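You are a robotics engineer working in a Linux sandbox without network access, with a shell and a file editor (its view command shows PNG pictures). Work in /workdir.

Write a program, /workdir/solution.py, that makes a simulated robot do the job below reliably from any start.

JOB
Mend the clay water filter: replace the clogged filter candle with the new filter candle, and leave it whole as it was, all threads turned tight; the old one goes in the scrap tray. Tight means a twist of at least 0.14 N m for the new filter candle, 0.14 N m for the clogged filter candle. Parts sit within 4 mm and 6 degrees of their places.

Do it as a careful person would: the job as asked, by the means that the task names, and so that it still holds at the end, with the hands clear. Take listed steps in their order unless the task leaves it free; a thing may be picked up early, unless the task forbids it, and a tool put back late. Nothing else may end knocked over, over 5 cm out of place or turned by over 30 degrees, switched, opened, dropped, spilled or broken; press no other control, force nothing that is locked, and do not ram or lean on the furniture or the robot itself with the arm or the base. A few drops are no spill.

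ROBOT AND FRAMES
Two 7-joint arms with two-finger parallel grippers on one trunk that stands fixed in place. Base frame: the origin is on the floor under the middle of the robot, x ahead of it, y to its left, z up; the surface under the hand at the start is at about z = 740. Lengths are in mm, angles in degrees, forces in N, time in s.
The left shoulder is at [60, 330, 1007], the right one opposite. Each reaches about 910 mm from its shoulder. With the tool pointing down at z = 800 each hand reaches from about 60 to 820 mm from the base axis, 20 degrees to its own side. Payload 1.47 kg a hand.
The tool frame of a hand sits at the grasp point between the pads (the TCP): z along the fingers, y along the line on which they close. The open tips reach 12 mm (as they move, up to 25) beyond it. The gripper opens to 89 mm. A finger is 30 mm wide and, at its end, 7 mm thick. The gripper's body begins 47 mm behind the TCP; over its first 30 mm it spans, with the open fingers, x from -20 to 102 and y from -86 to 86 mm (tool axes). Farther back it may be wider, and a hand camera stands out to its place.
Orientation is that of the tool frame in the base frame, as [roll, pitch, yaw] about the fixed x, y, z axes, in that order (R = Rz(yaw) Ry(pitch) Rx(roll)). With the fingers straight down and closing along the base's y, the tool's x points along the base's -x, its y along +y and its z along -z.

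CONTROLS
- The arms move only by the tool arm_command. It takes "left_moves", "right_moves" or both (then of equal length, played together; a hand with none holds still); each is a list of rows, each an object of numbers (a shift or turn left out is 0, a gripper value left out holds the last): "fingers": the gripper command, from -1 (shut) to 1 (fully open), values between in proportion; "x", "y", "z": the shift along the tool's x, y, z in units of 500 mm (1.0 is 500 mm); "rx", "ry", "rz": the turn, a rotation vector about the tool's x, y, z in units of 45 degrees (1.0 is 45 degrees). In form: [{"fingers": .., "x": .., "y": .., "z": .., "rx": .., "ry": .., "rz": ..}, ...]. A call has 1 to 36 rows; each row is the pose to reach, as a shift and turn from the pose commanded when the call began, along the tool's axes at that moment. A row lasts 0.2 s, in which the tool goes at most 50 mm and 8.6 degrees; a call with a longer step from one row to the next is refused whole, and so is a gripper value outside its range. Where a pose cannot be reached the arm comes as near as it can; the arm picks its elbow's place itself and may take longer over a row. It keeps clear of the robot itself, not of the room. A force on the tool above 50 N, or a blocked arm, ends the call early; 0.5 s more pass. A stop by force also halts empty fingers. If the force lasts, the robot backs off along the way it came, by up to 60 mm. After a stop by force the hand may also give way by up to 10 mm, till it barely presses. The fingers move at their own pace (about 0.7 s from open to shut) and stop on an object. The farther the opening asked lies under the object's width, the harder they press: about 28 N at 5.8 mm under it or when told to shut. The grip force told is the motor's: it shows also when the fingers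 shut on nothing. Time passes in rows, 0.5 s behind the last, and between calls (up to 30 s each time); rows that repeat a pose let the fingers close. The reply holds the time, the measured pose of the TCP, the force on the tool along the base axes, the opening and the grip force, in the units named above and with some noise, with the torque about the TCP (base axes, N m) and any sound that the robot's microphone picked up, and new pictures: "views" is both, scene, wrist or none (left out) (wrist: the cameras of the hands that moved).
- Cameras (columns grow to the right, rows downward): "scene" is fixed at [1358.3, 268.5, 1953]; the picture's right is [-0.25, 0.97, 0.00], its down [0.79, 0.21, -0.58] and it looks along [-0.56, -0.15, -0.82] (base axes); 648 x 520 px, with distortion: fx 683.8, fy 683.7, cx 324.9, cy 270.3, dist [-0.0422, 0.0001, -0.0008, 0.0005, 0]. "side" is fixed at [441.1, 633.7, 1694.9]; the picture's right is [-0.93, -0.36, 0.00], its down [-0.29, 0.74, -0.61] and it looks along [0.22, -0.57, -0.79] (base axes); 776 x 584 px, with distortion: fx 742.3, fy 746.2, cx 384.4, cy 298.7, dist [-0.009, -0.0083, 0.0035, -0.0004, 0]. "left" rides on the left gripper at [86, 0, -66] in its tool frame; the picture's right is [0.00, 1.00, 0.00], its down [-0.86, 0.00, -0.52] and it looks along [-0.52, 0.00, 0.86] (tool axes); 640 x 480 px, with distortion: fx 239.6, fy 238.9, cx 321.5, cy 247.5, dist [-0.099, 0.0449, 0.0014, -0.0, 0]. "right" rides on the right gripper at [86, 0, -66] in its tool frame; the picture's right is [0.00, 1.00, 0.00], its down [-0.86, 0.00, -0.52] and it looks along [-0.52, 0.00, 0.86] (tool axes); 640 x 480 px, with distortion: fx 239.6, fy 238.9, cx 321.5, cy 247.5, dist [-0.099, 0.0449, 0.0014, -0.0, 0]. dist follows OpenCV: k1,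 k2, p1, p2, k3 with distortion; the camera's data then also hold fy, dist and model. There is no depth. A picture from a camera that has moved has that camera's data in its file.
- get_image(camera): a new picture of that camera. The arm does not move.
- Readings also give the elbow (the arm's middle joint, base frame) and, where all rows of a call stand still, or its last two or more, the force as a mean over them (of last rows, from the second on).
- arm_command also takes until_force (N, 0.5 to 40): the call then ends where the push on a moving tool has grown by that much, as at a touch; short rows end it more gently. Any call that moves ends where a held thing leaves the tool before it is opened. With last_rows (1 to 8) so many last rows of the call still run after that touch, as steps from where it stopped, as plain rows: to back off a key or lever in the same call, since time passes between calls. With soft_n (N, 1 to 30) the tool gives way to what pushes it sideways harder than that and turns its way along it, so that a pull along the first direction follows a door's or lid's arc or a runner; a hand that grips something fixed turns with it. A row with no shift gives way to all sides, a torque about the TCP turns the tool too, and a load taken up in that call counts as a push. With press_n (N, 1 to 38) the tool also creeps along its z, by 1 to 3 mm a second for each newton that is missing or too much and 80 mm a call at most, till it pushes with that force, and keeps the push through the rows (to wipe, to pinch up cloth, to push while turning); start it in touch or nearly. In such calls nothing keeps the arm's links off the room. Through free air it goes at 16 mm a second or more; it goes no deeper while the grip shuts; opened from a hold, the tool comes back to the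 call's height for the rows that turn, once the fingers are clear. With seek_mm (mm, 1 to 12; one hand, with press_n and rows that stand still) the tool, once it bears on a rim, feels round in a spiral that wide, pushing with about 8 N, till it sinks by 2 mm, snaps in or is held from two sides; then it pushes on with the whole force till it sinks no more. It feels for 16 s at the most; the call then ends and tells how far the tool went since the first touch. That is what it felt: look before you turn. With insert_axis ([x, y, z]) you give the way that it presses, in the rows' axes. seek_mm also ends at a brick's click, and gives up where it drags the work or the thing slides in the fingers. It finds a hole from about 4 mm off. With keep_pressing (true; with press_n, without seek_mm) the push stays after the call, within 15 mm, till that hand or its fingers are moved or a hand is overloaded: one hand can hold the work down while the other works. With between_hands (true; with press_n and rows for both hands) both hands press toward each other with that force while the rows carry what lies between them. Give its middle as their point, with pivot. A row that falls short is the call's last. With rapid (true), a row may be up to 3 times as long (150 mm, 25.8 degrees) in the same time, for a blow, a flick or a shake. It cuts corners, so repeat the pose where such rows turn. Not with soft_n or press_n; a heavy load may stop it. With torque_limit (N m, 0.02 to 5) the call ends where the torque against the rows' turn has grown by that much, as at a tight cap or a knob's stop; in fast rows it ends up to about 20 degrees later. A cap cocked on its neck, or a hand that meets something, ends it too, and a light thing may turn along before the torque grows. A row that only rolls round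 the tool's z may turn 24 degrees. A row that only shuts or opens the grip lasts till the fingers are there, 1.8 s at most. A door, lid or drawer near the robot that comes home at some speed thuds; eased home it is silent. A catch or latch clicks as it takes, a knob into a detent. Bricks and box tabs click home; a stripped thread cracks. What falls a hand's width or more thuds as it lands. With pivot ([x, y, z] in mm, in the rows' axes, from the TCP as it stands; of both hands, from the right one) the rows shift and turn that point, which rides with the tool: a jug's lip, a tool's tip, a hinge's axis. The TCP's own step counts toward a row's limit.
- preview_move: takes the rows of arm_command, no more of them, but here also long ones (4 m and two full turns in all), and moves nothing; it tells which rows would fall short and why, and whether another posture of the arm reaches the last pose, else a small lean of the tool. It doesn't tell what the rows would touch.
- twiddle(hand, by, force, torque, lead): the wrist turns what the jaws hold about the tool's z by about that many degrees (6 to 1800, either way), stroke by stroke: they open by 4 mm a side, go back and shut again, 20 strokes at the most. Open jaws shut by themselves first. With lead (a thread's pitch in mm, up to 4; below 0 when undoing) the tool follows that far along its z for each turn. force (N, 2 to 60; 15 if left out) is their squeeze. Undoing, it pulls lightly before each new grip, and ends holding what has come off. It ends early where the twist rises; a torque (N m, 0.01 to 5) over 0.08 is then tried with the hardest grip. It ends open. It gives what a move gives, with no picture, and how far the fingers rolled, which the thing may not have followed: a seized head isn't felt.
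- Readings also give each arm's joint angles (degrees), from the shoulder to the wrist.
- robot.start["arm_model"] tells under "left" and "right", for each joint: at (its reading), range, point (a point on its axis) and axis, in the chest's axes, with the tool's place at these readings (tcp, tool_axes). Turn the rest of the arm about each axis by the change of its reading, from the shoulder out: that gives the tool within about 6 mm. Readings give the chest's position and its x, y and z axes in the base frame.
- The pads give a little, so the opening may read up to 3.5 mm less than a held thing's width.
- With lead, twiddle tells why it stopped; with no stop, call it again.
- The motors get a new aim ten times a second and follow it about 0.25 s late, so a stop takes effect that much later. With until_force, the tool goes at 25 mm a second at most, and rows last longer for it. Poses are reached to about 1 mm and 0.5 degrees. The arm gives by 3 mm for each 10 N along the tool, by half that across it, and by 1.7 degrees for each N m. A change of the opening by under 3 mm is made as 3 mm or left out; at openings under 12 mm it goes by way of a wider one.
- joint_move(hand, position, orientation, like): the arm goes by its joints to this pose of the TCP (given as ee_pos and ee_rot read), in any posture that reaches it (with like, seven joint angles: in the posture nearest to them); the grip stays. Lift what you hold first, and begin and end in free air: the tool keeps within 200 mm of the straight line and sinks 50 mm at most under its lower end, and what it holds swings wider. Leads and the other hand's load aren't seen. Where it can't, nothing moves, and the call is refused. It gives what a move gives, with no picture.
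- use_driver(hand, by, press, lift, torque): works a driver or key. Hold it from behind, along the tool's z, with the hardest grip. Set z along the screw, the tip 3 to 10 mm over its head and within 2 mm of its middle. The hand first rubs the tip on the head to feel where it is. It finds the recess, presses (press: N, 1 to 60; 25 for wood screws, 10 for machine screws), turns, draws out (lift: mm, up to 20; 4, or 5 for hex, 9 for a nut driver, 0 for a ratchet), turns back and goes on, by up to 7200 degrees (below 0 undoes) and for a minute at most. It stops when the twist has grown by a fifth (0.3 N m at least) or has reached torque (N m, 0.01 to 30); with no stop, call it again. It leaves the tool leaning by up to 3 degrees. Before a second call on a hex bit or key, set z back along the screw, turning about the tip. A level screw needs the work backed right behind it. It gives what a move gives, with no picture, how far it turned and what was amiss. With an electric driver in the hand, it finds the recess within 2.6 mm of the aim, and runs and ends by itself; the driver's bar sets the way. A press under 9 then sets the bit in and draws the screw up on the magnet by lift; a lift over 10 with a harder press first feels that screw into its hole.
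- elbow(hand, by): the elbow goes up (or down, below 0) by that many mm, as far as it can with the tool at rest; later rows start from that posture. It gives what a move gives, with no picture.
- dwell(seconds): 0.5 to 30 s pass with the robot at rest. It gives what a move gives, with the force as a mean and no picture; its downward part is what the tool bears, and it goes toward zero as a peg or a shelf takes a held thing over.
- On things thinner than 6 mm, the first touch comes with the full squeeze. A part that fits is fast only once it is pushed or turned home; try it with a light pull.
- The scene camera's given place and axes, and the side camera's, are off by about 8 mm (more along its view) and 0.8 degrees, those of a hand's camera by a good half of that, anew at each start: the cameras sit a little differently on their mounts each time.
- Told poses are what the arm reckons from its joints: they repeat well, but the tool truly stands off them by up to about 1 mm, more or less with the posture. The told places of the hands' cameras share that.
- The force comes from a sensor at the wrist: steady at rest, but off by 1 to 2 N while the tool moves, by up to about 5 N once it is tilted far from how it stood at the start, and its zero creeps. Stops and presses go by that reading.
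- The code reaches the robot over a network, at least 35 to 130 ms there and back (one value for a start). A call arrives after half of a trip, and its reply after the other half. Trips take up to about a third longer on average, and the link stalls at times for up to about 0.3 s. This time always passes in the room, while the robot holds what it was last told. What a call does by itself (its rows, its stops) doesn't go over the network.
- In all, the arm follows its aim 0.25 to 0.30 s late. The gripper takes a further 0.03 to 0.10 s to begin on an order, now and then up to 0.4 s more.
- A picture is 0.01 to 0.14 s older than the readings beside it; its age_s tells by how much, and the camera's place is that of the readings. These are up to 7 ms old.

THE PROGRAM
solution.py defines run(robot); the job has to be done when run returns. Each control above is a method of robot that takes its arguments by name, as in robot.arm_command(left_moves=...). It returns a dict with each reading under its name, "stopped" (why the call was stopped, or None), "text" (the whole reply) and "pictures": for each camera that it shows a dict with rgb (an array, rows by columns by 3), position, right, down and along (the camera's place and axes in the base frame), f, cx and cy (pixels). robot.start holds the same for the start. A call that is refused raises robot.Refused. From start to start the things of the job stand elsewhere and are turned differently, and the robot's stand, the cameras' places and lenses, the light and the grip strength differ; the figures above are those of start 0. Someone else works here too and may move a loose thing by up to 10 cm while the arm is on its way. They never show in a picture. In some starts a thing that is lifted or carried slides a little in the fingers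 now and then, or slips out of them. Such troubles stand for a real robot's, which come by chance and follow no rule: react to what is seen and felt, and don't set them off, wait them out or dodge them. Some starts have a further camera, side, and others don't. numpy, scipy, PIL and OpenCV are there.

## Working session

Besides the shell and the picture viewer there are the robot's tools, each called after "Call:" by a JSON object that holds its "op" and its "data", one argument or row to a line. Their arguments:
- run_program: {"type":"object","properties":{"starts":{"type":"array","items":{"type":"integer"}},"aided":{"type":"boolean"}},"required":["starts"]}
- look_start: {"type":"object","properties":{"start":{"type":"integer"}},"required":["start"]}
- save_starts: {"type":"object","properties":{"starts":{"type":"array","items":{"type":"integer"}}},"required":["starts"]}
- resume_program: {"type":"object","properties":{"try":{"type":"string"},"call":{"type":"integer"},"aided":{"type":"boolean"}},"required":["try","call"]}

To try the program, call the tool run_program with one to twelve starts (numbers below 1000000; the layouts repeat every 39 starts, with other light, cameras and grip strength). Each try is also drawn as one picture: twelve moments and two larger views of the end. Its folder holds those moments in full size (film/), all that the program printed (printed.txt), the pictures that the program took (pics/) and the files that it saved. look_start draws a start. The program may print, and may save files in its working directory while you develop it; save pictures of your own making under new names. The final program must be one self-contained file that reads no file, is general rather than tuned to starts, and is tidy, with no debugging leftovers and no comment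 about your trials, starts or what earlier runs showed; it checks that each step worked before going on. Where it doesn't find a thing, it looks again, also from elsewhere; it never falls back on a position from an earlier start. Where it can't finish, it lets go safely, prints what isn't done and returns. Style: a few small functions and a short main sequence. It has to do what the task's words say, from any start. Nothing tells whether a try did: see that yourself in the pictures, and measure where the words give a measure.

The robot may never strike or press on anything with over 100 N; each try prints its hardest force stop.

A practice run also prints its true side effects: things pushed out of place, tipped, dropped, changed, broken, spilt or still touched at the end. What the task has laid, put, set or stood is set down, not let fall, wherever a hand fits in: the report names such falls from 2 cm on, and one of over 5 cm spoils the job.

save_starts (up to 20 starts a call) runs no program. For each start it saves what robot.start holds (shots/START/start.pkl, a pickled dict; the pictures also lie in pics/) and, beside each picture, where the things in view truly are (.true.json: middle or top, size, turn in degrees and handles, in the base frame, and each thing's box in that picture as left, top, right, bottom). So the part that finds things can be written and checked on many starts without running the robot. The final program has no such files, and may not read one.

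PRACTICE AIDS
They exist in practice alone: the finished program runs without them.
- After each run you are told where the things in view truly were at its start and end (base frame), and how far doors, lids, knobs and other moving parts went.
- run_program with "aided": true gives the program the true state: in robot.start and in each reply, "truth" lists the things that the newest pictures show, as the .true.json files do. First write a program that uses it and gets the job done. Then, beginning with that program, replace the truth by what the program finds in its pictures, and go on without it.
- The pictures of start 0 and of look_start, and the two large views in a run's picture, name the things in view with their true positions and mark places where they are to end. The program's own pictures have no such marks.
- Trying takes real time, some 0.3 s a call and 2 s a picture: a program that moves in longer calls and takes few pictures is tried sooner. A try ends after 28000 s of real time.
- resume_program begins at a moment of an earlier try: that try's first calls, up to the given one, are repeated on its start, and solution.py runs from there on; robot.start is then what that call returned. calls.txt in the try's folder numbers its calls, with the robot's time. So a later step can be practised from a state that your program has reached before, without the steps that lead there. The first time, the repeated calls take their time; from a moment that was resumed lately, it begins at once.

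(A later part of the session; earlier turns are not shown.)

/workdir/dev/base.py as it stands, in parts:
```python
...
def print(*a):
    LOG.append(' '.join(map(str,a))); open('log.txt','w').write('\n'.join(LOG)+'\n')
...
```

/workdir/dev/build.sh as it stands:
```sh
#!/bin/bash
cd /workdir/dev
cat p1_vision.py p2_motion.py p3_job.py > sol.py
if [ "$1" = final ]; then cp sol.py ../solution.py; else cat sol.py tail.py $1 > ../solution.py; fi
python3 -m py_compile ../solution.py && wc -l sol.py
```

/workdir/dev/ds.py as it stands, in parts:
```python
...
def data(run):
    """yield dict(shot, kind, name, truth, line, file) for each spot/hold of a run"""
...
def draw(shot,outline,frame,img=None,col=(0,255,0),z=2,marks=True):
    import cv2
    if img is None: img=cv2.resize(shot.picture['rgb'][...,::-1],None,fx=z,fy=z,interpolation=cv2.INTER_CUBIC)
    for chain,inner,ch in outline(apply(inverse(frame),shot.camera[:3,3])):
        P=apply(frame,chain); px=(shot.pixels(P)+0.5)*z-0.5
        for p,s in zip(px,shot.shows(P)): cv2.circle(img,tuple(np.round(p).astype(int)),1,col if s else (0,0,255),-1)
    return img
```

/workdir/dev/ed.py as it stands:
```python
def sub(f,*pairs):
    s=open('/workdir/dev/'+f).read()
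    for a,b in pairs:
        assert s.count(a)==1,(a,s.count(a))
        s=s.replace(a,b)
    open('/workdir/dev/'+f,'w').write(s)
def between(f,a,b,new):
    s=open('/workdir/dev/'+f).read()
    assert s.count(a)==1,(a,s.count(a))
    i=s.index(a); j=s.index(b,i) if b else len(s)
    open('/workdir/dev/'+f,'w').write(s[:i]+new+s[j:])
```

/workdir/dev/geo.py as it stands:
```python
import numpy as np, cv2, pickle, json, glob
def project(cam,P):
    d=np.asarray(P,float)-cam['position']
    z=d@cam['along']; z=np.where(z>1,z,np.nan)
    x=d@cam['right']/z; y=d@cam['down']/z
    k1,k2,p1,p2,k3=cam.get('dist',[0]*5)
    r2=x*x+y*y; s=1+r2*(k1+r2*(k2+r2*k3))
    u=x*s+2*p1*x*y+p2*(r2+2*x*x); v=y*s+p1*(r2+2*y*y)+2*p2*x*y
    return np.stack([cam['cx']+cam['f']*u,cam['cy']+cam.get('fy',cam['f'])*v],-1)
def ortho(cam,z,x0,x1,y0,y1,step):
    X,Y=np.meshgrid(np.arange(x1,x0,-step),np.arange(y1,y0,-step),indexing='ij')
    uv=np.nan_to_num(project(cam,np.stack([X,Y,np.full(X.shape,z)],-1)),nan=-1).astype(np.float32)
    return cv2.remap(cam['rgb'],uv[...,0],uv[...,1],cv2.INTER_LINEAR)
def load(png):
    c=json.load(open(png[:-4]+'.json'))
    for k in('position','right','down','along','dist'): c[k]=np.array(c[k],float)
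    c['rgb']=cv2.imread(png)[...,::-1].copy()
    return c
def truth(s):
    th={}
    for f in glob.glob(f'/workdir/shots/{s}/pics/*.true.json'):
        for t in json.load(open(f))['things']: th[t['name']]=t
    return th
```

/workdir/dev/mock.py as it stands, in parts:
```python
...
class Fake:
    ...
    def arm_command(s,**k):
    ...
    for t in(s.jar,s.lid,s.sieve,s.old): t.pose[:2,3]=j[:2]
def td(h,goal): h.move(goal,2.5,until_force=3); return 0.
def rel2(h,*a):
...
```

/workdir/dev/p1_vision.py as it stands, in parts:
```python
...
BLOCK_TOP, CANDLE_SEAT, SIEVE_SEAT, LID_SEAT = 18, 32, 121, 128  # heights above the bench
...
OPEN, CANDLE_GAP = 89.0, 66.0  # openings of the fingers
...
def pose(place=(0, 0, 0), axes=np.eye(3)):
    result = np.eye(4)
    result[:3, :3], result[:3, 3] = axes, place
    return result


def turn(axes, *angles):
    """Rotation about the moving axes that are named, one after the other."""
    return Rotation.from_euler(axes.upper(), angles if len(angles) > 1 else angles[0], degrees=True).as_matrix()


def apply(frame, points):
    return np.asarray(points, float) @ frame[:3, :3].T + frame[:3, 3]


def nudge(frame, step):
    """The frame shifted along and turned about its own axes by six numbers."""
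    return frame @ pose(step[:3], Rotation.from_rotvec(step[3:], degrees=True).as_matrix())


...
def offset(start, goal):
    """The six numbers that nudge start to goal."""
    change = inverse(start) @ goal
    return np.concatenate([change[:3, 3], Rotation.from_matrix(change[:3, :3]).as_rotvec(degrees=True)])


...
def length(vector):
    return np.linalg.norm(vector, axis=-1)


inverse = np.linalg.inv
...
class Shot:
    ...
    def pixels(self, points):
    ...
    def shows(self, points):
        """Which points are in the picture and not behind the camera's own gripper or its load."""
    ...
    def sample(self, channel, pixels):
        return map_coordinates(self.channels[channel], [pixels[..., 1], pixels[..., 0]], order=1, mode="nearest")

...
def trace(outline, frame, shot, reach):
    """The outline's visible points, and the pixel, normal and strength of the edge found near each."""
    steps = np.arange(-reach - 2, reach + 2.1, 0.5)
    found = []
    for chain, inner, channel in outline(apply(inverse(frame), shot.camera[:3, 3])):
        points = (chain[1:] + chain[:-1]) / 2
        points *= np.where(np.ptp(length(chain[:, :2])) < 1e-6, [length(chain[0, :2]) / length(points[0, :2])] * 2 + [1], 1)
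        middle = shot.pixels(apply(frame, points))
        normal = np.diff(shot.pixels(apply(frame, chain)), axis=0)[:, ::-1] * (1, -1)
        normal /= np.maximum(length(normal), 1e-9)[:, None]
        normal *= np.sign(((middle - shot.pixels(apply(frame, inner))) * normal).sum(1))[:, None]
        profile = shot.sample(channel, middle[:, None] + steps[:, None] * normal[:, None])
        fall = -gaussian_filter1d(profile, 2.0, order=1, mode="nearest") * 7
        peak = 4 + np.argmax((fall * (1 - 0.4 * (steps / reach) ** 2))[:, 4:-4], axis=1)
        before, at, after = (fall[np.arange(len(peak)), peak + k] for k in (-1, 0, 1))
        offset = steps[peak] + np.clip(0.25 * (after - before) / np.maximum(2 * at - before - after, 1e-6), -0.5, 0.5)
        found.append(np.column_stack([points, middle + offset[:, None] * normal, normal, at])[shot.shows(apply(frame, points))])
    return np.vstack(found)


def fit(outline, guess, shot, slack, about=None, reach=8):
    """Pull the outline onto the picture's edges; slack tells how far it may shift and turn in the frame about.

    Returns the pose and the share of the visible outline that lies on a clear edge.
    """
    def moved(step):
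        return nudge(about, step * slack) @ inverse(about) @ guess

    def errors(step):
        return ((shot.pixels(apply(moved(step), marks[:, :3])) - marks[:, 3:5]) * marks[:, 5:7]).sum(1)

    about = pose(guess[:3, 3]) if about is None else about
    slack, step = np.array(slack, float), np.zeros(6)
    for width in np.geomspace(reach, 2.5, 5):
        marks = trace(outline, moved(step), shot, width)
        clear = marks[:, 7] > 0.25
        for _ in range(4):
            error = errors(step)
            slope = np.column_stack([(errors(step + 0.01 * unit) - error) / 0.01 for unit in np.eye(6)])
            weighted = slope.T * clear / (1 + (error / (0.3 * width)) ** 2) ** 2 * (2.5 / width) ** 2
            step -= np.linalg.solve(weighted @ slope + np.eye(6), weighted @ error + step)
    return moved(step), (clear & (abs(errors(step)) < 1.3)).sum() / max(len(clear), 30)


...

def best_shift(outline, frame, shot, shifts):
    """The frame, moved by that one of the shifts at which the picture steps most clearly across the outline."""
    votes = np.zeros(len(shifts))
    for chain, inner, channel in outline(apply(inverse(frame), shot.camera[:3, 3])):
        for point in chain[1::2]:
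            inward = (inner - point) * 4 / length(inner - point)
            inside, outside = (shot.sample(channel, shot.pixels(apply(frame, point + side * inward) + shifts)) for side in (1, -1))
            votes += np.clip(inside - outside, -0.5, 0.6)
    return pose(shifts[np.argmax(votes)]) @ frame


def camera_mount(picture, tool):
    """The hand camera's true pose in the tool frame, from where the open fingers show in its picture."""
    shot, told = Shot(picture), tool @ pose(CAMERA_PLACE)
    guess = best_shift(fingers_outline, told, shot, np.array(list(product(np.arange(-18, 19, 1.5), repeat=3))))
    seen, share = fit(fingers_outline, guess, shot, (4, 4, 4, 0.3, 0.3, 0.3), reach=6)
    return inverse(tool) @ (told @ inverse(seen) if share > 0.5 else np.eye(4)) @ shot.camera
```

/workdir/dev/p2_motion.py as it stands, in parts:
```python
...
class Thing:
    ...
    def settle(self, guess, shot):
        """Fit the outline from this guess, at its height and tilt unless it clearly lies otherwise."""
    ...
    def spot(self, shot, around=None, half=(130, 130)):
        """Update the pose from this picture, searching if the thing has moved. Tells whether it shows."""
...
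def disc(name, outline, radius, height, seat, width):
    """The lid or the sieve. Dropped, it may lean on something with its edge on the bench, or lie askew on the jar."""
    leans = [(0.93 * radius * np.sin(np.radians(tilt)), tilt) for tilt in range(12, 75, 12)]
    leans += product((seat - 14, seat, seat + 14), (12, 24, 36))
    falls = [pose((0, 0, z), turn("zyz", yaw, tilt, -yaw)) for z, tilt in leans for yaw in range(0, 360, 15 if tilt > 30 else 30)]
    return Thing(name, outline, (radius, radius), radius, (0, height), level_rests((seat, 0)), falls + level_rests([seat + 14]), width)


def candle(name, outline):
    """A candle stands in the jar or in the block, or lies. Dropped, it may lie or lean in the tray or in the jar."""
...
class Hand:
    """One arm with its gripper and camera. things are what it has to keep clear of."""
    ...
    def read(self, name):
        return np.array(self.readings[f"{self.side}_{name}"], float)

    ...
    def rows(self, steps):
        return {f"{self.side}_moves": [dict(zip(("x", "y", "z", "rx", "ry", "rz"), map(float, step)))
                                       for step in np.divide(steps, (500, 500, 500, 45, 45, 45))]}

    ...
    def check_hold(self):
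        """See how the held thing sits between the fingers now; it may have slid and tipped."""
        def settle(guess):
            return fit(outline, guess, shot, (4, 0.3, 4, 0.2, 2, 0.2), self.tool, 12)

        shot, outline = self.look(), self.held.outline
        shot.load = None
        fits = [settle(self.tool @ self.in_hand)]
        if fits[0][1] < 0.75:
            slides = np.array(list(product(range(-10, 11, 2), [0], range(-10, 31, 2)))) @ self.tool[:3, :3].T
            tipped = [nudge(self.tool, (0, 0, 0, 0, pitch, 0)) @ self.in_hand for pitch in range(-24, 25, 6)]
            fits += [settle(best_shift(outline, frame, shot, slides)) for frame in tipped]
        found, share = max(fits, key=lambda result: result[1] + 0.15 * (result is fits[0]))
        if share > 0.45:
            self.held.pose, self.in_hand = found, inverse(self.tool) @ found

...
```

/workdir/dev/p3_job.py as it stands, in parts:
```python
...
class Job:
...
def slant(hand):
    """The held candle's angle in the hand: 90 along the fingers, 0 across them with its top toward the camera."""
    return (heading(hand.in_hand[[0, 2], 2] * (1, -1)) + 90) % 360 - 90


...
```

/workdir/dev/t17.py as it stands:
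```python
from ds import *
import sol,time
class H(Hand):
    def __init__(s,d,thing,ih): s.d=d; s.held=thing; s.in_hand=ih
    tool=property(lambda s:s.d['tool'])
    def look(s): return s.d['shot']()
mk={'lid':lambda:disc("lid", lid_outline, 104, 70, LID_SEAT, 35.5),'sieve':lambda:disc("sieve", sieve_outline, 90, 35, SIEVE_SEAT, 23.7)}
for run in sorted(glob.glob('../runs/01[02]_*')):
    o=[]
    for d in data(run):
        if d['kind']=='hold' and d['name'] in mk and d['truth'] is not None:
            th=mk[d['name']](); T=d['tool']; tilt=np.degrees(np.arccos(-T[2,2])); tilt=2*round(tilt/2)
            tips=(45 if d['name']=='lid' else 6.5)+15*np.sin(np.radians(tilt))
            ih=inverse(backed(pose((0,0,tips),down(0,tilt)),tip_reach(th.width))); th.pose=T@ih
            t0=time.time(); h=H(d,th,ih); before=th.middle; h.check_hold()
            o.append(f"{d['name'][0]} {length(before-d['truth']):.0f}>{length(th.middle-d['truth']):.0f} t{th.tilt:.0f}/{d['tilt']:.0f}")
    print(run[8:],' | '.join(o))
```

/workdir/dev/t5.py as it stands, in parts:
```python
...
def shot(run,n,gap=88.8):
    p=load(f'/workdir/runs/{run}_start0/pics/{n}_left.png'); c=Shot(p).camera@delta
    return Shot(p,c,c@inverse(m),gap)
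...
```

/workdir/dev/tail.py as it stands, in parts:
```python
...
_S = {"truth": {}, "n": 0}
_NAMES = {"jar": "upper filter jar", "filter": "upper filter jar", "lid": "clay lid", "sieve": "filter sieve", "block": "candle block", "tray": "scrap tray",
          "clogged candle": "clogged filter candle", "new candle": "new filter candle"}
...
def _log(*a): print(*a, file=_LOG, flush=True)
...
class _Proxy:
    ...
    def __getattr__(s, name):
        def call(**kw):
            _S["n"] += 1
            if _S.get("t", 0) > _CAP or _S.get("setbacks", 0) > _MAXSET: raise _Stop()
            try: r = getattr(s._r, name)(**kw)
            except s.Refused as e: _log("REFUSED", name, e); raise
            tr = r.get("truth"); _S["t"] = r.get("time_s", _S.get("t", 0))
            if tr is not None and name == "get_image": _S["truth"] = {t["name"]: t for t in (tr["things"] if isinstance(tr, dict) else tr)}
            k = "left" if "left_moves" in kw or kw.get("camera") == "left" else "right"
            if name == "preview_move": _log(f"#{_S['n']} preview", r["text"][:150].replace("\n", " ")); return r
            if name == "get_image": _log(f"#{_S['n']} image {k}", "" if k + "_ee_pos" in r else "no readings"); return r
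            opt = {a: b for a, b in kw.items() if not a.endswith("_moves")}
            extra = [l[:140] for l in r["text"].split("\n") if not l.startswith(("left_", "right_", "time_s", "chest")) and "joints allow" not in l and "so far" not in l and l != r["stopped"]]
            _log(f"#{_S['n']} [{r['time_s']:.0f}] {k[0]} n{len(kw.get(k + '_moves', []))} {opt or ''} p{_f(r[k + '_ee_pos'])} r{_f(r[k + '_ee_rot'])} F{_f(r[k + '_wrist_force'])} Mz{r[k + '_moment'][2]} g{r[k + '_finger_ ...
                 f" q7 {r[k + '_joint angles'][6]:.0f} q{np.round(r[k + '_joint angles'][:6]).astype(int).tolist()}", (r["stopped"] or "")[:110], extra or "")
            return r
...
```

```bash
cd /workdir/dev; cat > t18.py <<'E'
from ds import *
import cv2
out=[]
for run,name,k,R,Hh,w in (('012_start7','lid',0,104,70,35.5),('010_start10','sieve',1,90,35,23.7),('010_start1','lid',0,104,70,35.5),('010_start14','lid',1,104,70,35.5)):
    d=[d for d in data('../runs/'+run) if d['kind']=='hold' and d['name']==name][k]
    ol=lid_outline if name=='lid' else sieve_outline; T=d['tool']; sh=d['shot']()
    g=pose(d['truth']-(0,0,Hh/2))
    for sl in ((4,.3,4,.2,2,.2),(4,2,4,2,2,.2),(10,10,8,5,5,.1)):
        f,s=fit(ol,g,sh,sl,T,12); print(run,name,sl,round(s,2),apply(f,(0,0,Hh/2))-d['truth'],'axis in tool',(T[:3,:3].T@f[:3,2]*57.3),d['tilt'])
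    print(d['line'][:200], d['gap'])
    out.append(draw(sh,ol,f,z=1))
cv2.imwrite('z.png',np.vstack([np.hstack(out[:2]),np.hstack(out[2:])]))
E
python3 t18.py
```

```text
012_start7 lid (4, 0.3, 4, 0.2, 2, 0.2) 0.07 [-0.98  0.49  0.95] axis in tool [  0.53  -0.42 -57.3 ] 7.0
012_start7 lid (4, 2, 4, 2, 2, 0.2) 0.71 [-3.36 -0.5  -1.4 ] axis in tool [  0.19  -5.4  -57.04] 7.0
012_start7 lid (10, 10, 8, 5, 5, 0.1) 1.0 [-2.54  1.24 -1.25] axis in tool [ -0.01  -6.98 -56.87] 7.0
   hold lid [0.1, 0.07, 0.07, 0.05] change [0.0 -0.0 0.0 -0.0 0.0 0.0] [630.3 480.7 801.0] tilt 0.5 T[632.0, 477.0, 791.0] y-91.0 t7 35.1
010_start10 sieve (4, 0.3, 4, 0.2, 2, 0.2) 0.42 [ 0.45 -0.14 -0.76] axis in tool [ -0.74   0.05 -57.3 ] 3.0
010_start10 sieve (4, 2, 4, 2, 2, 0.2) 1.0 [ 0.49 -0.03 -0.85] axis in tool [ -0.74   2.68 -57.23] 3.0
010_start10 sieve (10, 10, 8, 5, 5, 0.1) 1.0 [ 0.48 -0.05 -0.84] axis in tool [ -0.76   2.72 -57.23] 3.0
   hold sieve [0.53, 0.58, 0.42, 0.23] change [0.7 0.0 6.8 -0.0 -0.8 -0.0] [580.0 0.4 905.9] tilt 0.7 T[579.0, 1.0, 901.0] y-91.0 t3 23.6
010_start1 lid (4, 0.3, 4, 0.2, 2, 0.2) 1.0 [-1.25  0.62  0.43] axis in tool [  0.15  -0.51 -57.3 ] 1.0
010_start1 lid (4, 2, 4, 2, 2, 0.2) 1.0 [-0.86  1.22  0.43] axis in tool [  0.14  -1.05 -57.29] 1.0
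010_start1 lid (10, 10, 8, 5, 5, 0.1) 1.0 [-0.82  1.28  0.42] axis in tool [  0.13  -1.09 -57.29] 1.0
   hold lid [0.57, 0.64, 0.24, 0.64] change [-0.9 0.0 3.2 -0.1 0.8 0.0] [619.8 430.8 797.9] tilt 0.7 T[621.0, 429.0, 795.0] y-93.0 t1 35.7
010_start14 lid (4, 0.3, 4, 0.2, 2, 0.2) 0.52 [-3.05  1.41  4.33] axis in tool [ -1.06  -0.05 -57.29] 3.0
010_start14 lid (4, 2, 4, 2, 2, 0.2) 0.98 [-2.06  0.65 -0.72] axis in tool [ -0.01  -2.33 -57.25] 3.0
010_start14 lid (10, 10, 8, 5, 5, 0.1) 0.98 [-1.99  0.79 -0.72] axis in tool [ -0.01  -2.43 -57.25] 3.0
   hold lid [0.5, 0.45, 0.14, 0.26] change [-2.9 0.1 -1.8 -0.0 1.5 0.0] [627.0 51.2 942.3] tilt 1.4 T[630.0, 49.0, 937.0] y-90.0 t3 35.2
```

View /workdir/dev/z.png

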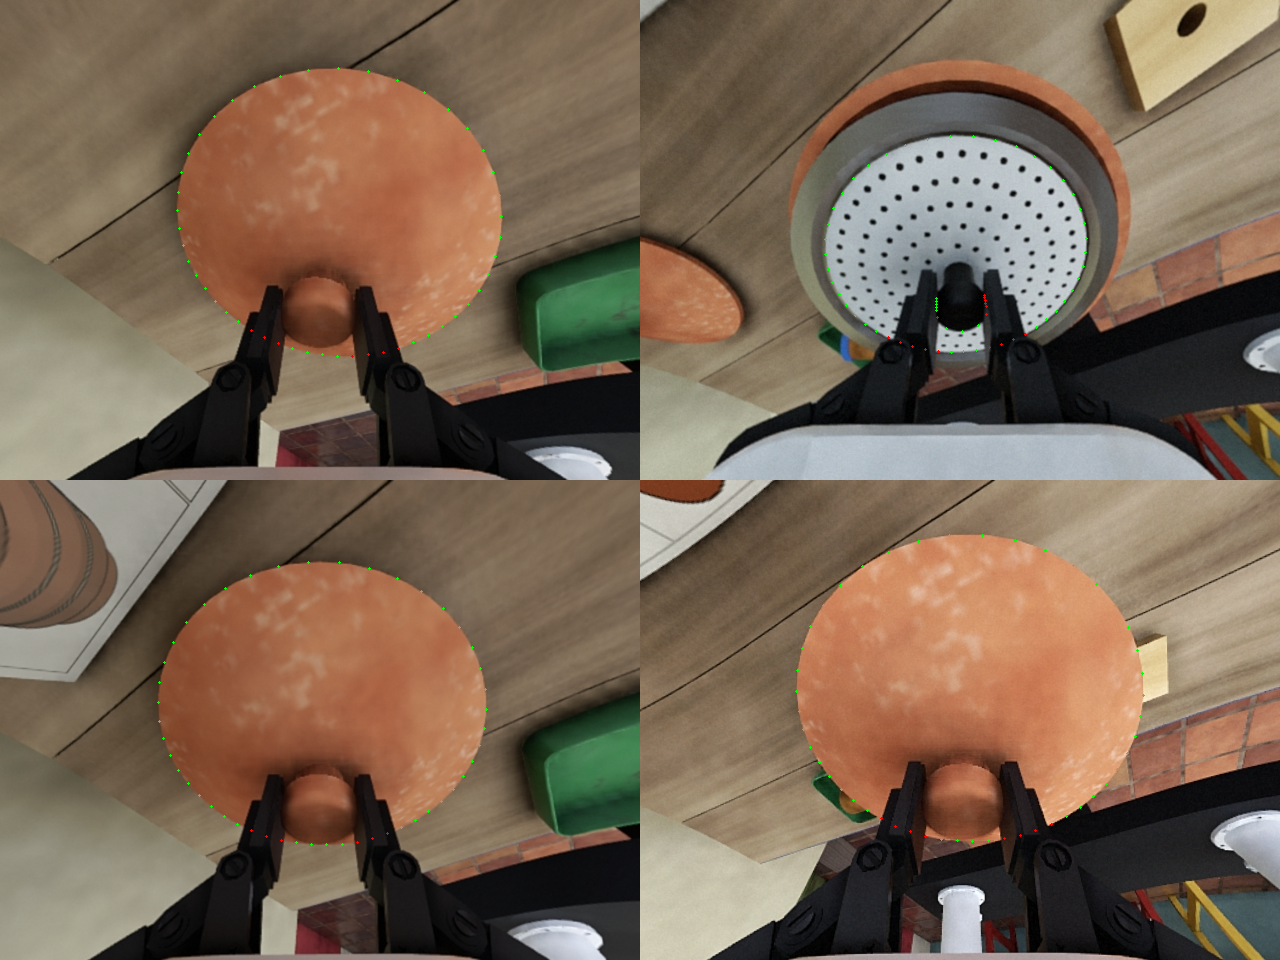

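```bash
cd /workdir/dev; python3 - <<'E'
from ed import *
sub('p2_motion.py',('return fit(outline, guess, shot, (4, 0.3, 4, 0.2, 2, 0.2), self.tool, 12)','return fit(outline, guess, shot, (4, 0.3, 4, rock, 2, 0.2), self.tool, 12)'),
('''        shot.load = None
''','''        shot.load, rock = None, 3 if self.held.width < 40 else 0.2  # a knob can rock sideways as well
'''))
E
./build.sh; python3 t17.py | grep -E "start(7|10|14|1|8) "; cat > t19.py <<'E'
from ds import *
import time,geo
# leaning lids: last picture of each 011 run
for s in range(12):
    run=f'../runs/011_start{s}'; L=open(run+'/log.txt').read()+''
    open('/tmp/log.txt','w').write(L+'\n   spot lid True\n')
    os.system(f'rm -rf /tmp/rr; mkdir /tmp/rr; cp /tmp/log.txt /tmp/rr/; ln -s /workdir/runs/011_start{s}/pics /tmp/rr/pics')
    d=list(data('/tmp/rr'))[-1]; sh=d['shot']()
    th=disc("lid", lid_outline, 104, 70, LID_SEAT, 35.5); th.pose=pose(d['tool'][:3,3]-(0,0,168))
    t0=time.time(); ok=th.spot(sh); 
    print(s,ok,th.middle,round(th.tilt),f'{time.time()-t0:.1f}s',round(fit(lid_outline,th.pose,sh,[.1]*6,reach=2.5)[1],2),open(run+'/printed.txt').read().strip())
E
python3 t19.py
```

```text
1038 sol.py
010_start1 l 7>2 t1/1 | s 1>1 t2/1 | s 2>1 t1/1 | l 1>2 t0/0
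010_start10 l 3>3 t0/0 | s 1>1 t1/1 | s 12>1 t2/3 | l 2>2 t0/0
010_start14 l 2>2 t1/0 | s 1>1 t0/0 | s 2>2 t0/1 | l 4>2 t2/3
010_start7 l 2>2 t0/0 | s 1>1 t1/0 | s 5>1 t1/1 | l 3>2 t0/0
010_start8 l 3>2 t0/0 | s 1>1 t1/1 | s 2>2 t1/1 | l 22>2 t0/0 | l 22>2 t0/0 | l 4>2 t1/1
012_start1 l 4>2 t0/0 | s 2>1 t1/0
012_start10 l 5>2 t0/0 | s 1>1 t0/0
012_start7 l 11>11 t0/7 | l 12>12 t1/7 | l 11>11 t0/8 | l 11>11 t0/9 | l 11>11 t0/8 | l 11>11 t0/7 | l 11>11 t0/10 | l 11>11 t0/10 | l 11>11 t0/9
012_start8 l 2>2 t0/0 | s 1>1 t0/1
0 True [648.77   1.44 847.27] 59 0.9s 0.92 H,D 6 118 offset 123 (844.0, 68)
1 True [601.22  61.3  844.43] 54 0.9s 0.92 H,D 6 140 offset 135 (842.0, 63)
2 True [654.09 140.6  827.13] 42 0.9s 0.9 H,D 6 165 offset 188 (829.0, 43)
3 True [665.94 112.45 834.38] 51 0.9s 0.98 H,D 6 190 offset 166 (837.0, 53)
4 True [646.39  62.42 841.23] 66 0.9s 0.9 H,D 25 118 offset 129 (845.0, 65)
5 True [602.64  69.44 841.72] 53 0.8s 0.94 H,D 25 140 offset 139 (842.0, 61)
6 False [637.4 189.  937.8] 0 0.9s 0.02 H,D 25 165 offset 270 (775.0, 180)
7 True [605.   235.88 826.07] 42 0.9s 0.94 H,D 25 190 offset 185 (830.0, 44)
8 False [585.1  92.6 957.9] 0 0.9s 0.02 H,D 47 118 offset 262 (778.0, 147)
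9 True [605.8  122.36 843.03] 51 0.8s 0.9 H,D 47 140 offset 142 (842.0, 60)
10 True [616.31  91.9  837.79] 46 0.9s 0.94 H,D 47 165 offset 161 (838.0, 54)
11 True [629.24 229.67 827.73] 43 0.9s 0.94 H,D 47 190 offset 187 (830.0, 44)
```

```bash
cd /workdir/dev; python3 - <<'E'
from ed import *
between('p1_vision.py','def best_shift(','def camera_mount','''def likeliest(outline, frames, shot, shifts):
    """Each frame moved by the shift at which the picture steps most clearly across the outline, the clearest first."""
    rated = []
    for frame in frames:
        votes = []
        for chain, inner, channel in outline(apply(inverse(frame), shot.camera[:3, 3])):
            for point in chain[1::2]:
                inward = (inner - point) * 4 / length(inner - point)
                inside, outside = (shot.pixels(apply(frame, point + side * inward) + shifts) for side in (1, -1))
                votes.append(shot.sample(channel, inside) - shot.sample(channel, outside))
        scores = np.clip(votes, -0.5, 0.6).mean(0)
        rated.append((scores.max(), pose(shifts[np.argmax(scores)]) @ frame))
    return [frame for _, frame in sorted(rated, key=lambda pair: -pair[0])]


''')
sub('p1_vision.py',('guess = best_shift(fingers_outline, told, shot, np.array(list(product(np.arange(-18, 19, 1.5), repeat=3))))','guess, = likeliest(fingers_outline, [told], shot, np.array(list(product(np.arange(-18, 19, 1.5), repeat=3))))'))
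sub('p2_motion.py',('''            tipped = [nudge(self.tool, (0, 0, 0, 0, pitch, 0)) @ self.in_hand for pitch in range(-24, 25, 6)]
            fits += [settle(best_shift(outline, frame, shot, slides)) for frame in tipped]
''','''            tipped = [nudge(self.tool, (0, 0, 0, roll, pitch, 0)) @ self.in_hand
                      for pitch in range(-24, 25, 4) for roll in (np.arange(-8, 9, 4) if knob else [0])]
            fits += [settle(guess) for guess in likeliest(outline, tipped, shot, slides)[:4]]
'''),('(4, 0.3, 4, rock, 2, 0.2)','(4, 0.3, 4, 3 if knob else 0.2, 2, 0.2)'),
('''        shot.load, rock = None, 3 if self.held.width < 40 else 0.2  # a knob can rock sideways as well
''','''        shot.load, knob = None, self.held.width < 40  # a knob can rock sideways as well
'''))
E
./build.sh; time python3 t17.py | grep -E "start(7|10|8|11) "; cat > t20.py <<'E'
# candle holds: seed from the logged result, disturbed by a pretended slide; error against truth
from ds import *
import collections
class H(Hand):
    def __init__(s,d,thing,ih): s.d=d; s.held=thing; s.in_hand=ih
    tool=property(lambda s:s.d['tool'])
    def look(s): return s.sh
R=collections.defaultdict(list)
for run in sorted(glob.glob('../runs/010_*')):
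    k=collections.Counter()
    for d in data(run):
        if d['kind']=='hold' and 'candle' in d['name'] and d['truth'] is not None:
            k[d['name']]+=1
            th=candle(d['name'],candle_outline if d['name'][0]=='n' else old_candle_outline); T=d['tool']
            c=apply(inverse(T),d['truth']); top=abs(c[0])<8
            # axis in the tool's xz plane with the true tilt
            best=min(((abs(np.degrees(np.arccos((T[:3,:3]@a)[2]))-d['tilt'])+abs(ang-(90 if top else 20))/20,ang) for ang in np.arange(-10,110,.5) for a in [np.array([np.cos(np.radians(ang)),0,-np.sin(np.radians(ang))])]))[1]
            ih=pose(c,turn('y',90+best))@pose((0,0,-37)); o=[]
            h=H(d,th,ih); h.sh=d['shot']()
            for sl in ((0,0,0,0,0,0),(2,0,-8,0,4,0),(-3,0,-20,0,-9,0)):
                h.in_hand=nudge(np.eye(4),np.array(sl,float))@ih; th.pose=T@h.in_hand; h.check_hold()
                o.append(f"{length(th.middle-d['truth']):.0f}"+(f"t{abs(th.tilt-d['tilt']):.0f}" if abs(th.tilt-d['tilt'])>3 else ''))
            R[d['name'][:3],k[d['name']]].append('/'.join(o))
for k,v in R.items(): print(k,' '.join(v))
E
python3 t20.py
```

```text
1043 sol.py
010_start10 l 3>3 t0/0 | s 1>1 t1/1 | s 12>1 t3/3 | l 2>2 t0/0
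010_start11 l 7>1 t1/1 | s 1>1 t1/0 | s 1>1 t0/0 | l 2>1 t1/1
010_start7 l 2>2 t0/0 | s 1>1 t1/0 | s 5>1 t1/1 | l 3>2 t0/0
010_start8 l 3>2 t0/0 | s 1>1 t1/1 | s 2>2 t1/1 | l 22>2 t0/0 | l 22>2 t1/0 | l 4>2 t1/1
012_start10 l 5>2 t0/0 | s 1>1 t0/0
012_start11 l 3>2 t1/1 | s 23>1 t1/0 | s 23>1 t1/0
012_start7 l 11>3 t6/7 | l 12>2 t7/7 | l 11>3 t7/8 | l 11>2 t8/9 | l 11>3 t7/8 | l 11>3 t7/7 | l 11>2 t10/10 | l 11>2 t10/10 | l 11>2 t8/9
012_start8 l 2>2 t0/0 | s 1>1 t0/1
('clo', 1) 1/1/1 1/1/1 0/1/2t4 1/2/1 1/0/1 1/3/1 2/4t5/2 1/2/2 1/1/0 1/3t5/1 1/1/1 1/1/1
('new', 1) 1/1/1 1/1/1 1/1/24t9 1/7t4/12t6 1/1/1 0/7t4/11t4 1/4t4/5t4 1/4/24t9 1/1/1 1/1/1 0/6t3/24t9 1/5/4
('new', 2) 0/5t5/24t7 0/7/8t4 3/6/7t6 1/7t4/24t7 1/3t3/6t4 2/6/6t3 1/5t4/24t9 3/6t4/24t7 0/3t3/0 0/6t4/8t5 0/5t4/24t9 2/5/24t9
('new', 3) 0/1/2 0/0/0 1/1/1 1/1/1 1/1/1 1/1/1 1/1/1 1/1/1 1/6/1 1/1/1 1/1/1
('new', 4) 2/2/2 0/0/0 1/1/1 1/1/1 1/1/1 0/0/0 1/1/2 0/1/0 1/0/2 1/1/1 1/1/1
real	0m7.634s
user	0m7.516s
sys	0m0.275s
```

```bash
cd /workdir/dev; cat > t21.py <<'E'
from ds import *
import cv2
out=[]
for run,k in (('010_start1',1),('010_start11',0),('010_start11',1),('010_start12',0),('010_start5',1),('010_start9',1)):
    d=[d for d in data('../runs/'+run) if d['kind']=='hold' and d['name']=='new candle'][k]
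    T=d['tool']; sh=d['shot'](); c=apply(inverse(T),d['truth'])
    f,s=fit(candle_outline,T@pose(c,turn('y',110))@pose((0,0,-37)),sh,(1,.3,1,.2,1,.2),T,4)
    z=3; img=draw(sh,candle_outline,f,z=z); m=trace(candle_outline,f,sh,3)
    for r in m: cv2.circle(img,tuple(np.round((r[3:5]+.5)*z-.5).astype(int)),2,(255,0,255) if r[7]>.25 else (0,255,255),-1)
    u,v=sh.pixels(apply(f,(0,0,45)))*z; u=int(u);v=int(v)
    out.append(img[max(v-330,0):max(v-330,0)+600,u-240:u+240]); print(run,k,round(s,2),c)
cv2.imwrite('z.png',np.vstack([np.hstack(out[:3]),np.hstack(out[3:])]))
E
python3 t21.py
```

```text
010_start1 1 0.5 [-19.95  -0.56  21.78]
010_start11 0 0.48 [-21.95   0.28  13.21]
010_start11 1 0.43 [-21.74   0.31  13.66]
010_start12 0 0.74 [-20.81   0.05  13.6 ]
010_start5 1 0.43 [-19.76  -0.06  12.86]
010_start9 1 0.39 [-19.55   0.46  14.62]
```

View /workdir/dev/z.png

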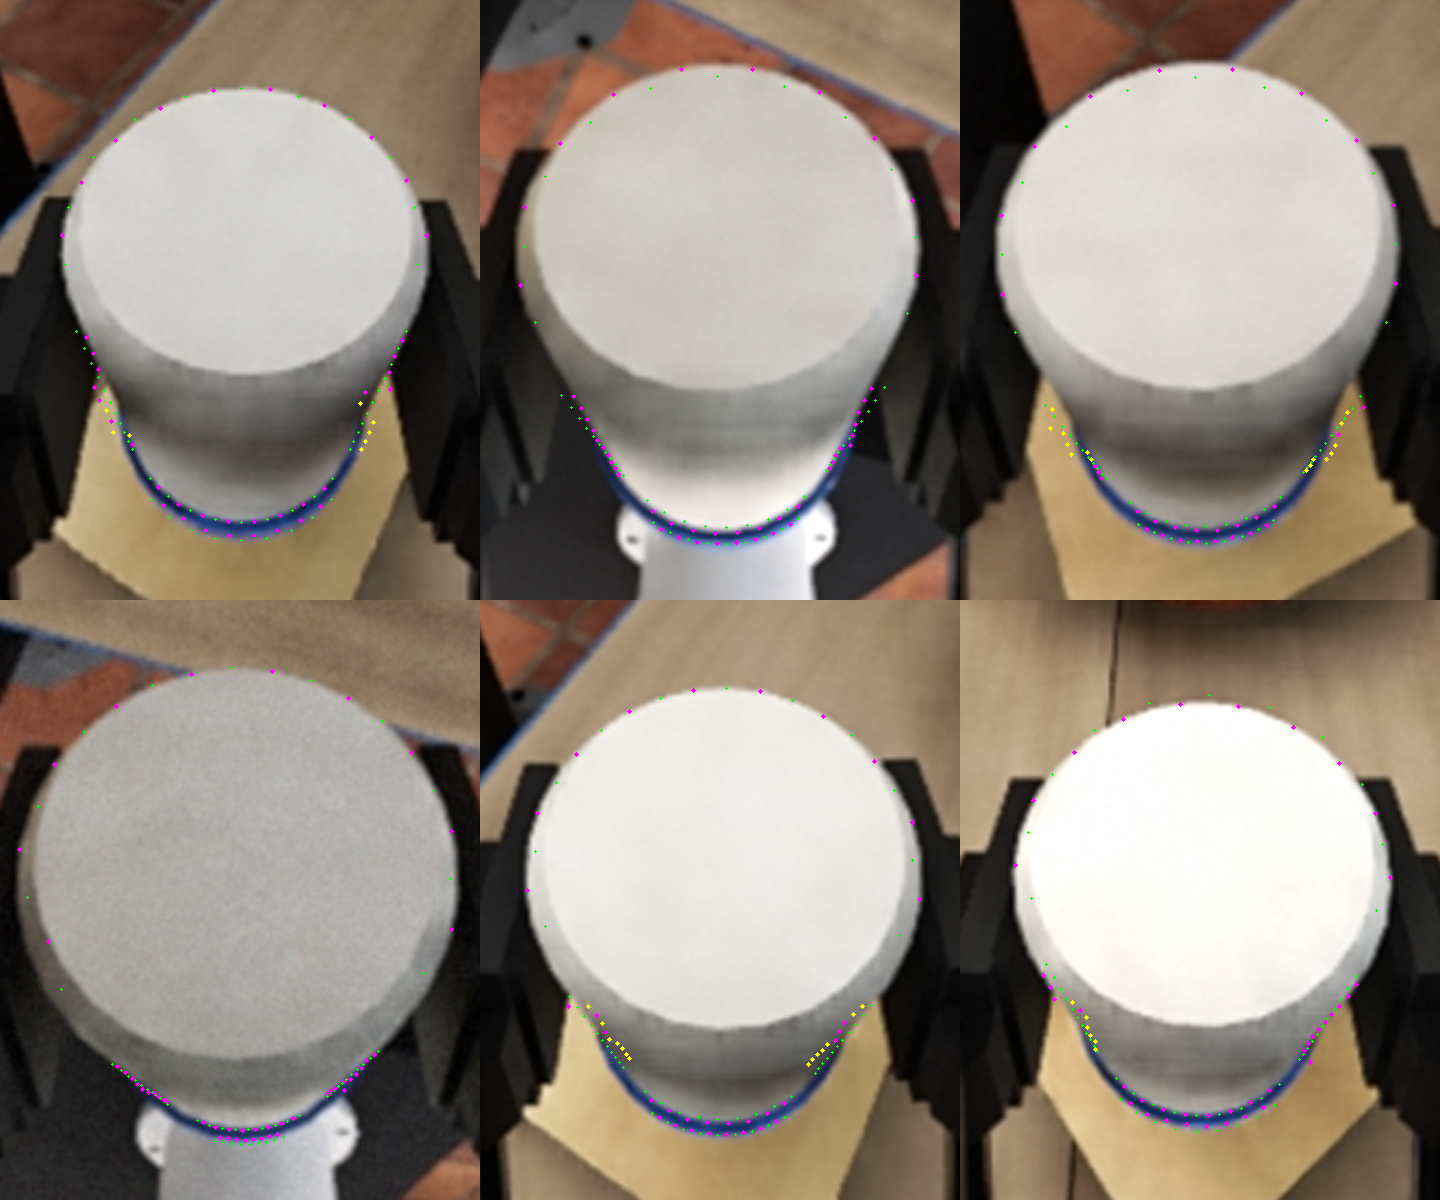

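```bash
cd /workdir/dev; cp p1_vision.py /tmp/p1.bak; python3 - <<'E'
from ed import *
sub('p1_vision.py',('''    """The outline's visible points, and the pixel, normal and strength of the edge found near each."""''','''    """The outline's visible points, each with the pixel, normal and strength of the edge near it, and a weight."""'''),
('''        normal /= np.maximum(length(normal), 1e-9)[:, None]
''','''        span = np.maximum(length(normal), 1e-9)
        normal /= span[:, None]
'''),
('''        found.append(np.column_stack([points, middle + offset[:, None] * normal, normal, at])[shot.shows(apply(frame, points))])''',
'''        marks = np.column_stack([points, middle + offset[:, None] * normal, normal, at, np.minimum(span / 8, 1)])
        found.append(marks[shot.shows(apply(frame, points))])'''),
('''        clear = marks[:, 7] > 0.25
''','''        weights = marks[:, 8] / max(marks[:, 8].mean(), 1e-9) if len(marks) else marks[:, 8]
        clear = (marks[:, 7] > 0.25) * weights
'''),('(clear & (abs(errors(step)) < 1.3)).sum()','(clear * (abs(errors(step)) < 1.3)).sum()'))
sub('p2_motion.py',('likeliest(outline, tipped, shot, slides)[:4]','likeliest(outline, tipped, shot, slides)[:8]'))
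E
./build.sh; python3 t20.py; cat t14.py | head -40
```

```text
1046 sol.py
('clo', 1) 1/1/1 1/1/1 0/4t6/1 1/2/1 1/0/1 1/1/1 2/4t5/3t3 1/2/2 1/1/2 1/3t5/1 1/1/1 1/1/1
('new', 1) 1/1/1 1/1/1 1/3t3/18t6 1/1/6t4 1/1/4t4 1/4t4/7t4 3/4/5t4 3/3/12 1/1/1 1/4t3/1 1/6t3/24t9 1/4/6t3
('new', 2) 0/4t4/9t7 1/1/8t3 3/6t3/7t6 1/7t3/1 1/2/3 2/5/2 2/5t4/24t9 3/3/24t7 0/3t4/0 0/7t4/7t5 0/5t4/3t7 1/3/8t3
('new', 3) 0/1/2 0/0/0 1/1/1 1/1/1 1/1/1 1/1/1 1/1/1 1/1/1 1/6/1 1/1/1 1/1/1
('new', 4) 2/1/2 0/0/0 1/1/1 1/1/1 1/1/1 0/0/0 1/1/2 0/1/0 1/0/1 1/1/1 1/1/0
from ds import *
import sol
from geo import truth
class R:
    def __init__(s,n): s.start=pickle.load(open(f'/workdir/shots/{n}/start.pkl','rb'))
    def get_image(s,camera): return s.start
sf=sol.fit; sp=Thing.spot; out={}
def f2(*a,**k):
    r=sf(*a,**k); SH.append(r[1]); return r
def sp2(t,*a,**k):
    global SH; SH=[]; ok=sp(t,*a,**k); ROW[t.name]=max(SH); return ok
sol.fit=f2; Thing.spot=sp2; Job.look_around=lambda s,h,t:print('LOOK',t.name); Job.use=lambda s,h:h
A=[]
for n in range(40):
    SH=[]; ROW={}; j=Job(R(n)); j.survey(); tr=truth(n)
    e=[length((t.middle-tr[k]['centre'])[:2]) if t.pose is not None and k in tr else -1 for t,k in((j.jar,'clay lid'),(j.tray,'scrap tray'),(j.block,'candle block'),(j.new,'new filter candle'))]
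    A.append(list(ROW.values())+e)
A=np.array(A); print(A.min(0),A.mean(0),A.max(0),sep='\n'); print([(n,a) for n,a in enumerate(A) if a[:4].min()<0.6 or a[4:].max()>9])
```

```bash
cd /workdir/dev; cat > t22.py <<'E'
from ds import *
import sol,cv2
class H(Hand):
    def __init__(s,d,thing,ih): s.d=d; s.held=thing; s.in_hand=ih
    tool=property(lambda s:s.d['tool'])
    def look(s): return s.sh
sf=sol.fit; F=[]
def f2(o,g,*a,**k):
    r=sf(o,g,*a,**k); F.append((g,*r)); return r
sol.fit=f2; out=[]
for run,k in (('010_start8',0),('010_start12',1),('010_start4',1)):
    d=[d for d in data('../runs/'+run) if d['kind']=='hold' and d['name']=='new candle'][k]
    th=candle('n',candle_outline); T=d['tool']; c=apply(inverse(T),d['truth']); ih=pose(c,turn('y',110))@pose((0,0,-37))
    h=H(d,th,ih); h.sh=d['shot'](); h.in_hand=nudge(np.eye(4),np.array((2,0,-8,0,4,0.)))@ih; F.clear(); h.check_hold()
    print(run,d['tilt'],[(round(s,2),round(length(apply(f,(0,0,37))-d['truth']),1),round(np.degrees(np.arccos(f[2,2])))) for g,f,s in F])
    f=th.pose; sh=h.sh
    z=3; img=draw(sh,candle_outline,f,z=z); m=trace(candle_outline,f,sh,3)
    for r in m: cv2.circle(img,tuple(np.round((r[3:5]+.5)*z-.5).astype(int)),2,(255,0,255) if r[7]>.25 else (0,255,255),-1)
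    u,v=sh.pixels(apply(f,(0,0,45)))*z; u=int(u);v=int(v)
    out.append(img[max(v-380,0):max(v-380,0)+600,u-240:u+240])
cv2.imwrite('z.png',np.hstack(out))
E
python3 t22.py
```

```text
010_start8 70.0 [(np.float64(0.57), np.float64(6.4), 67), (np.float64(0.55), np.float64(0.7), 71), (np.float64(0.39), np.float64(7.9), 77), (np.float64(0.56), np.float64(1.0), 69), (np.float64(0.35), np.float64(12.6), 82), (np.float64(0.43), np.float64(15.6), 61), (np.float64(0.11), np.float64(13.5), 86), (np.float64(0.2), np.float64(11.5), 58), (np.float64(0.17), np.float64(13.2), 89)]
010_start12 1.0 [(np.float64(0.46), np.float64(6.8), 4), (np.float64(0.48), np.float64(7.7), 5), (np.float64(0.35), np.float64(13.9), 7), (np.float64(0.25), np.float64(10.7), 12), (np.float64(0.22), np.float64(10.7), 17), (np.float64(0.32), np.float64(6.2), 11), (np.float64(0.34), np.float64(9.7), 6), (np.float64(0.26), np.float64(10.2), 4), (np.float64(0.22), np.float64(10.8), 21)]
010_start4 0.0 [(np.float64(0.72), np.float64(4.4), 3), (np.float64(0.44), np.float64(9.7), 7), (np.float64(0.39), np.float64(14.5), 11), (np.float64(0.35), np.float64(4.0), 8), (np.float64(0.4), np.float64(5.9), 3), (np.float64(0.23), np.float64(12.6), 15), (np.float64(0.27), np.float64(15.6), 20), (np.float64(0.35), np.float64(14.4), 12), (np.float64(0.19), np.float64(10.0), 16)]
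```

View /workdir/dev/z.png

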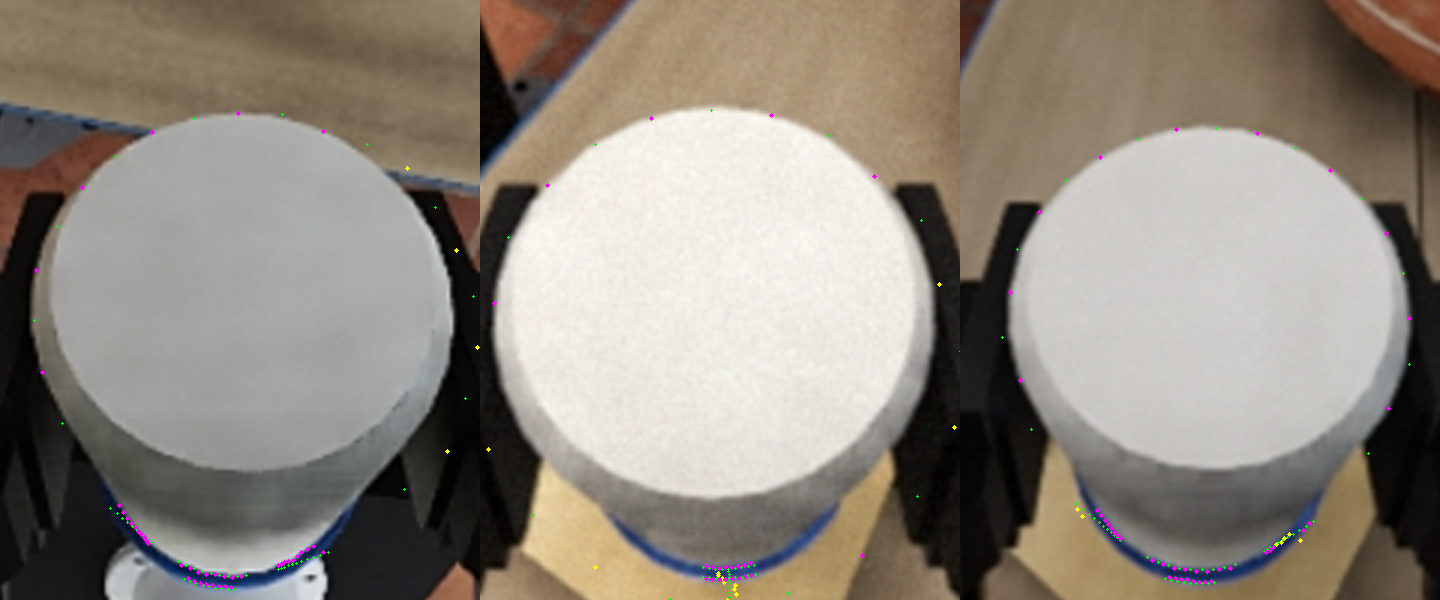

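```bash
cd /workdir/dev; python3 - <<'E'
from ed import *
sub('p1_vision.py',('''    return moved(step), (clear * (abs(errors(step)) < 1.3)).sum() / max(len(clear), 30)''',
'''    tolerance = np.maximum(1.3, 0.7 * shot.picture["f"] / length(apply(moved(step), marks[:, :3]) - shot.camera[:3, 3]))
    return moved(step), (clear * (abs(errors(step)) < tolerance)).sum() / max(len(clear), 30)'''))
sub('p2_motion.py',('(4, 0.3, 4, 3 if knob else 0.2, 2, 0.2)','(4, 0.7, 4, 3 if knob else 0.3, 3, 0.3)'))
E
./build.sh; python3 t20.py; python3 t22.py | sed 's/np.float64//g'; python3 t14.py
```

```text
1047 sol.py
('clo', 1) 1/1/1 1/1t3/1 0/1/1 1/4/2 1/1/1 1/1/1 2/3/3 2/2/2 1/2/1 1/1/1 1/1/1 1/1/1
('new', 1) 1/1/1 1/1/1 1/3t3/1 1/1/6t4 1/1/1 1/1/6t3 3/3/1 3/3/4 1/1/1 1/4t3/2 1/2/24t9 1/4/4
('new', 2) 1/5t5/8t7 2/4/8t3 2/6/6t6 1/1/1 1/2/2 2/2/2 3/3/24t9 3/3/24t7 0/0/0 1/7t4/7t5 3/4t3/3t7 3/3/7
('new', 3) 1/2/2 1/0/1 1/1/1 1/1/1 1/1/1 1/1/1 1/1/1 1/1/1 1/1/1 1/1/1 1/1/1
('new', 4) 1/1/1 0/0/0 1/1/1 1/1/1 1/1/1 0/0/0 1/1/2 0/1/0 1/0/1 1/2/1 1/1/0
010_start8 70.0 [((0.76), (2.2), 69)]
010_start12 1.0 [((0.46), (6.8), 4), ((0.47), (6.2), 4), ((0.4), (13.5), 6), ((0.21), (9.3), 12), ((0.26), (10.5), 17), ((0.37), (6.5), 11), ((0.43), (8.3), 5), ((0.47), (6.1), 1), ((0.31), (11.4), 21)]
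010_start4 0.0 [((0.78), (4.7), 4)]
[ 0.68  0.71  0.5   0.75  2.7  -1.   -1.    0.25]
[0.84 0.95 0.89 0.93 4.79 2.73 1.64 2.7 ]
[ 0.97  1.    1.    1.    7.96  5.4   5.12 13.8 ]
[(30, array([ 0.97,  1.  ,  0.94,  0.76,  3.02,  3.81,  4.23, 13.8 ])), (37, array([0.79, 1.  , 0.5 , 0.94, 2.99, 2.62, 1.78, 3.29]))]
```

```bash
cd /workdir/dev; sed -i 's/(4, 0.7, 4, 3 if knob else 0.3, 3, 0.3)/(4, 0.7, 4, 3 if knob else 0.3, 2, 0.3)/' p2_motion.py; cat > x4.py <<'E'


# practice-only: deliberate drops to exercise the recovery
_CAP, _MAXSET = 900, 9
_P = {"lid": 0.5, "sieve": 0.5, "clogged candle": 0.6, "new candle": 0.35}
_rng = np.random.default_rng(); _D = {"left": None, "ev": [], "done": {}}
_lift = Hand.lift
def _lift2(self):
    n = self.held.name
    go = _rng.random() < _P[n] and not _D["done"].get(n)
    _D["done"][n] = go
    _D["left"] = int(_rng.integers(3, 36 if n == "new candle" and slant(self) > 60 else 20)) if go else None
    return _lift(self)
Hand.lift = _lift2
_play = Hand.play
def _play2(self, steps, gap=None, **options):
    if self.held and _D["left"] is not None and "press_n" not in options and len(steps) > 2:
        k = _D["left"]; _D["left"] -= len(steps)
        if _D["left"] < 0:
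            _D["left"] = None
            moves = self.rows(steps[:k + 2]); moves[self.side + "_moves"][max(k - 1, 0)]["fingers"] = min((self.held.width + 25) / OPEN * 2 - 1, 1)
            self.readings.update(self.robot.arm_command(**moves))
            _log("! DROP", self.held.name); _D["ev"].append([self.held, None])
            _play(self, [(0, 0, -40, 0, 0, 0)] * 3, 0); assert 0
    return _play(self, steps, gap, **options)
Hand.play = _play2
_look = Hand.look
def _look2(self):
    s = _look(self)
    for e in _D["ev"]:
        t = _S["truth"].get(_NAMES[e[0].name])
        if e[1] is None and t: e[1] = f"{e[0].name[:3]} d{length((t['centre'] - _D['job'].jar.middle)[:2]):.0f} z{t['centre'][2]:.0f} t{t['tilt']}"; _log("! LANDED", e[1])
    return s
Hand.look = _look2
_ji = Job.__init__
def _ji2(self, r): _D["job"] = self; _ji(self, r)
Job.__init__ = _ji2
_run4 = run
def run(robot):
    _run4(robot); print([e[1] for e in _D["ev"]])
E
python3 - <<'E'
from ed import *
sub('tail.py',('if _S.get("t", 0) > _CAP','if _S.get("t", 0) > _CAP'))
E
./build.sh x4.py; sed -i 's/def td(h,goal): h.move(goal,2.5/def td(h,goal): h.move(goal(),2.5/' mock.py; time python3 mock.py 2>&1 | grep -v "^     " | awk '{$1=""; print}' | sort | uniq -c
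```

```text
1047 sol.py
      1  = self.play([offset(self.tool, tool) for tool in part], gap, **options)
     38  The filter is mended.
      2  UserWarning: Gimbal lock detected. Setting third angle to zero since it is not possible to uniquely determine all angles.
      1  gap)
real	1m43.688s
user	1m41.055s
sys	0m2.726s
```

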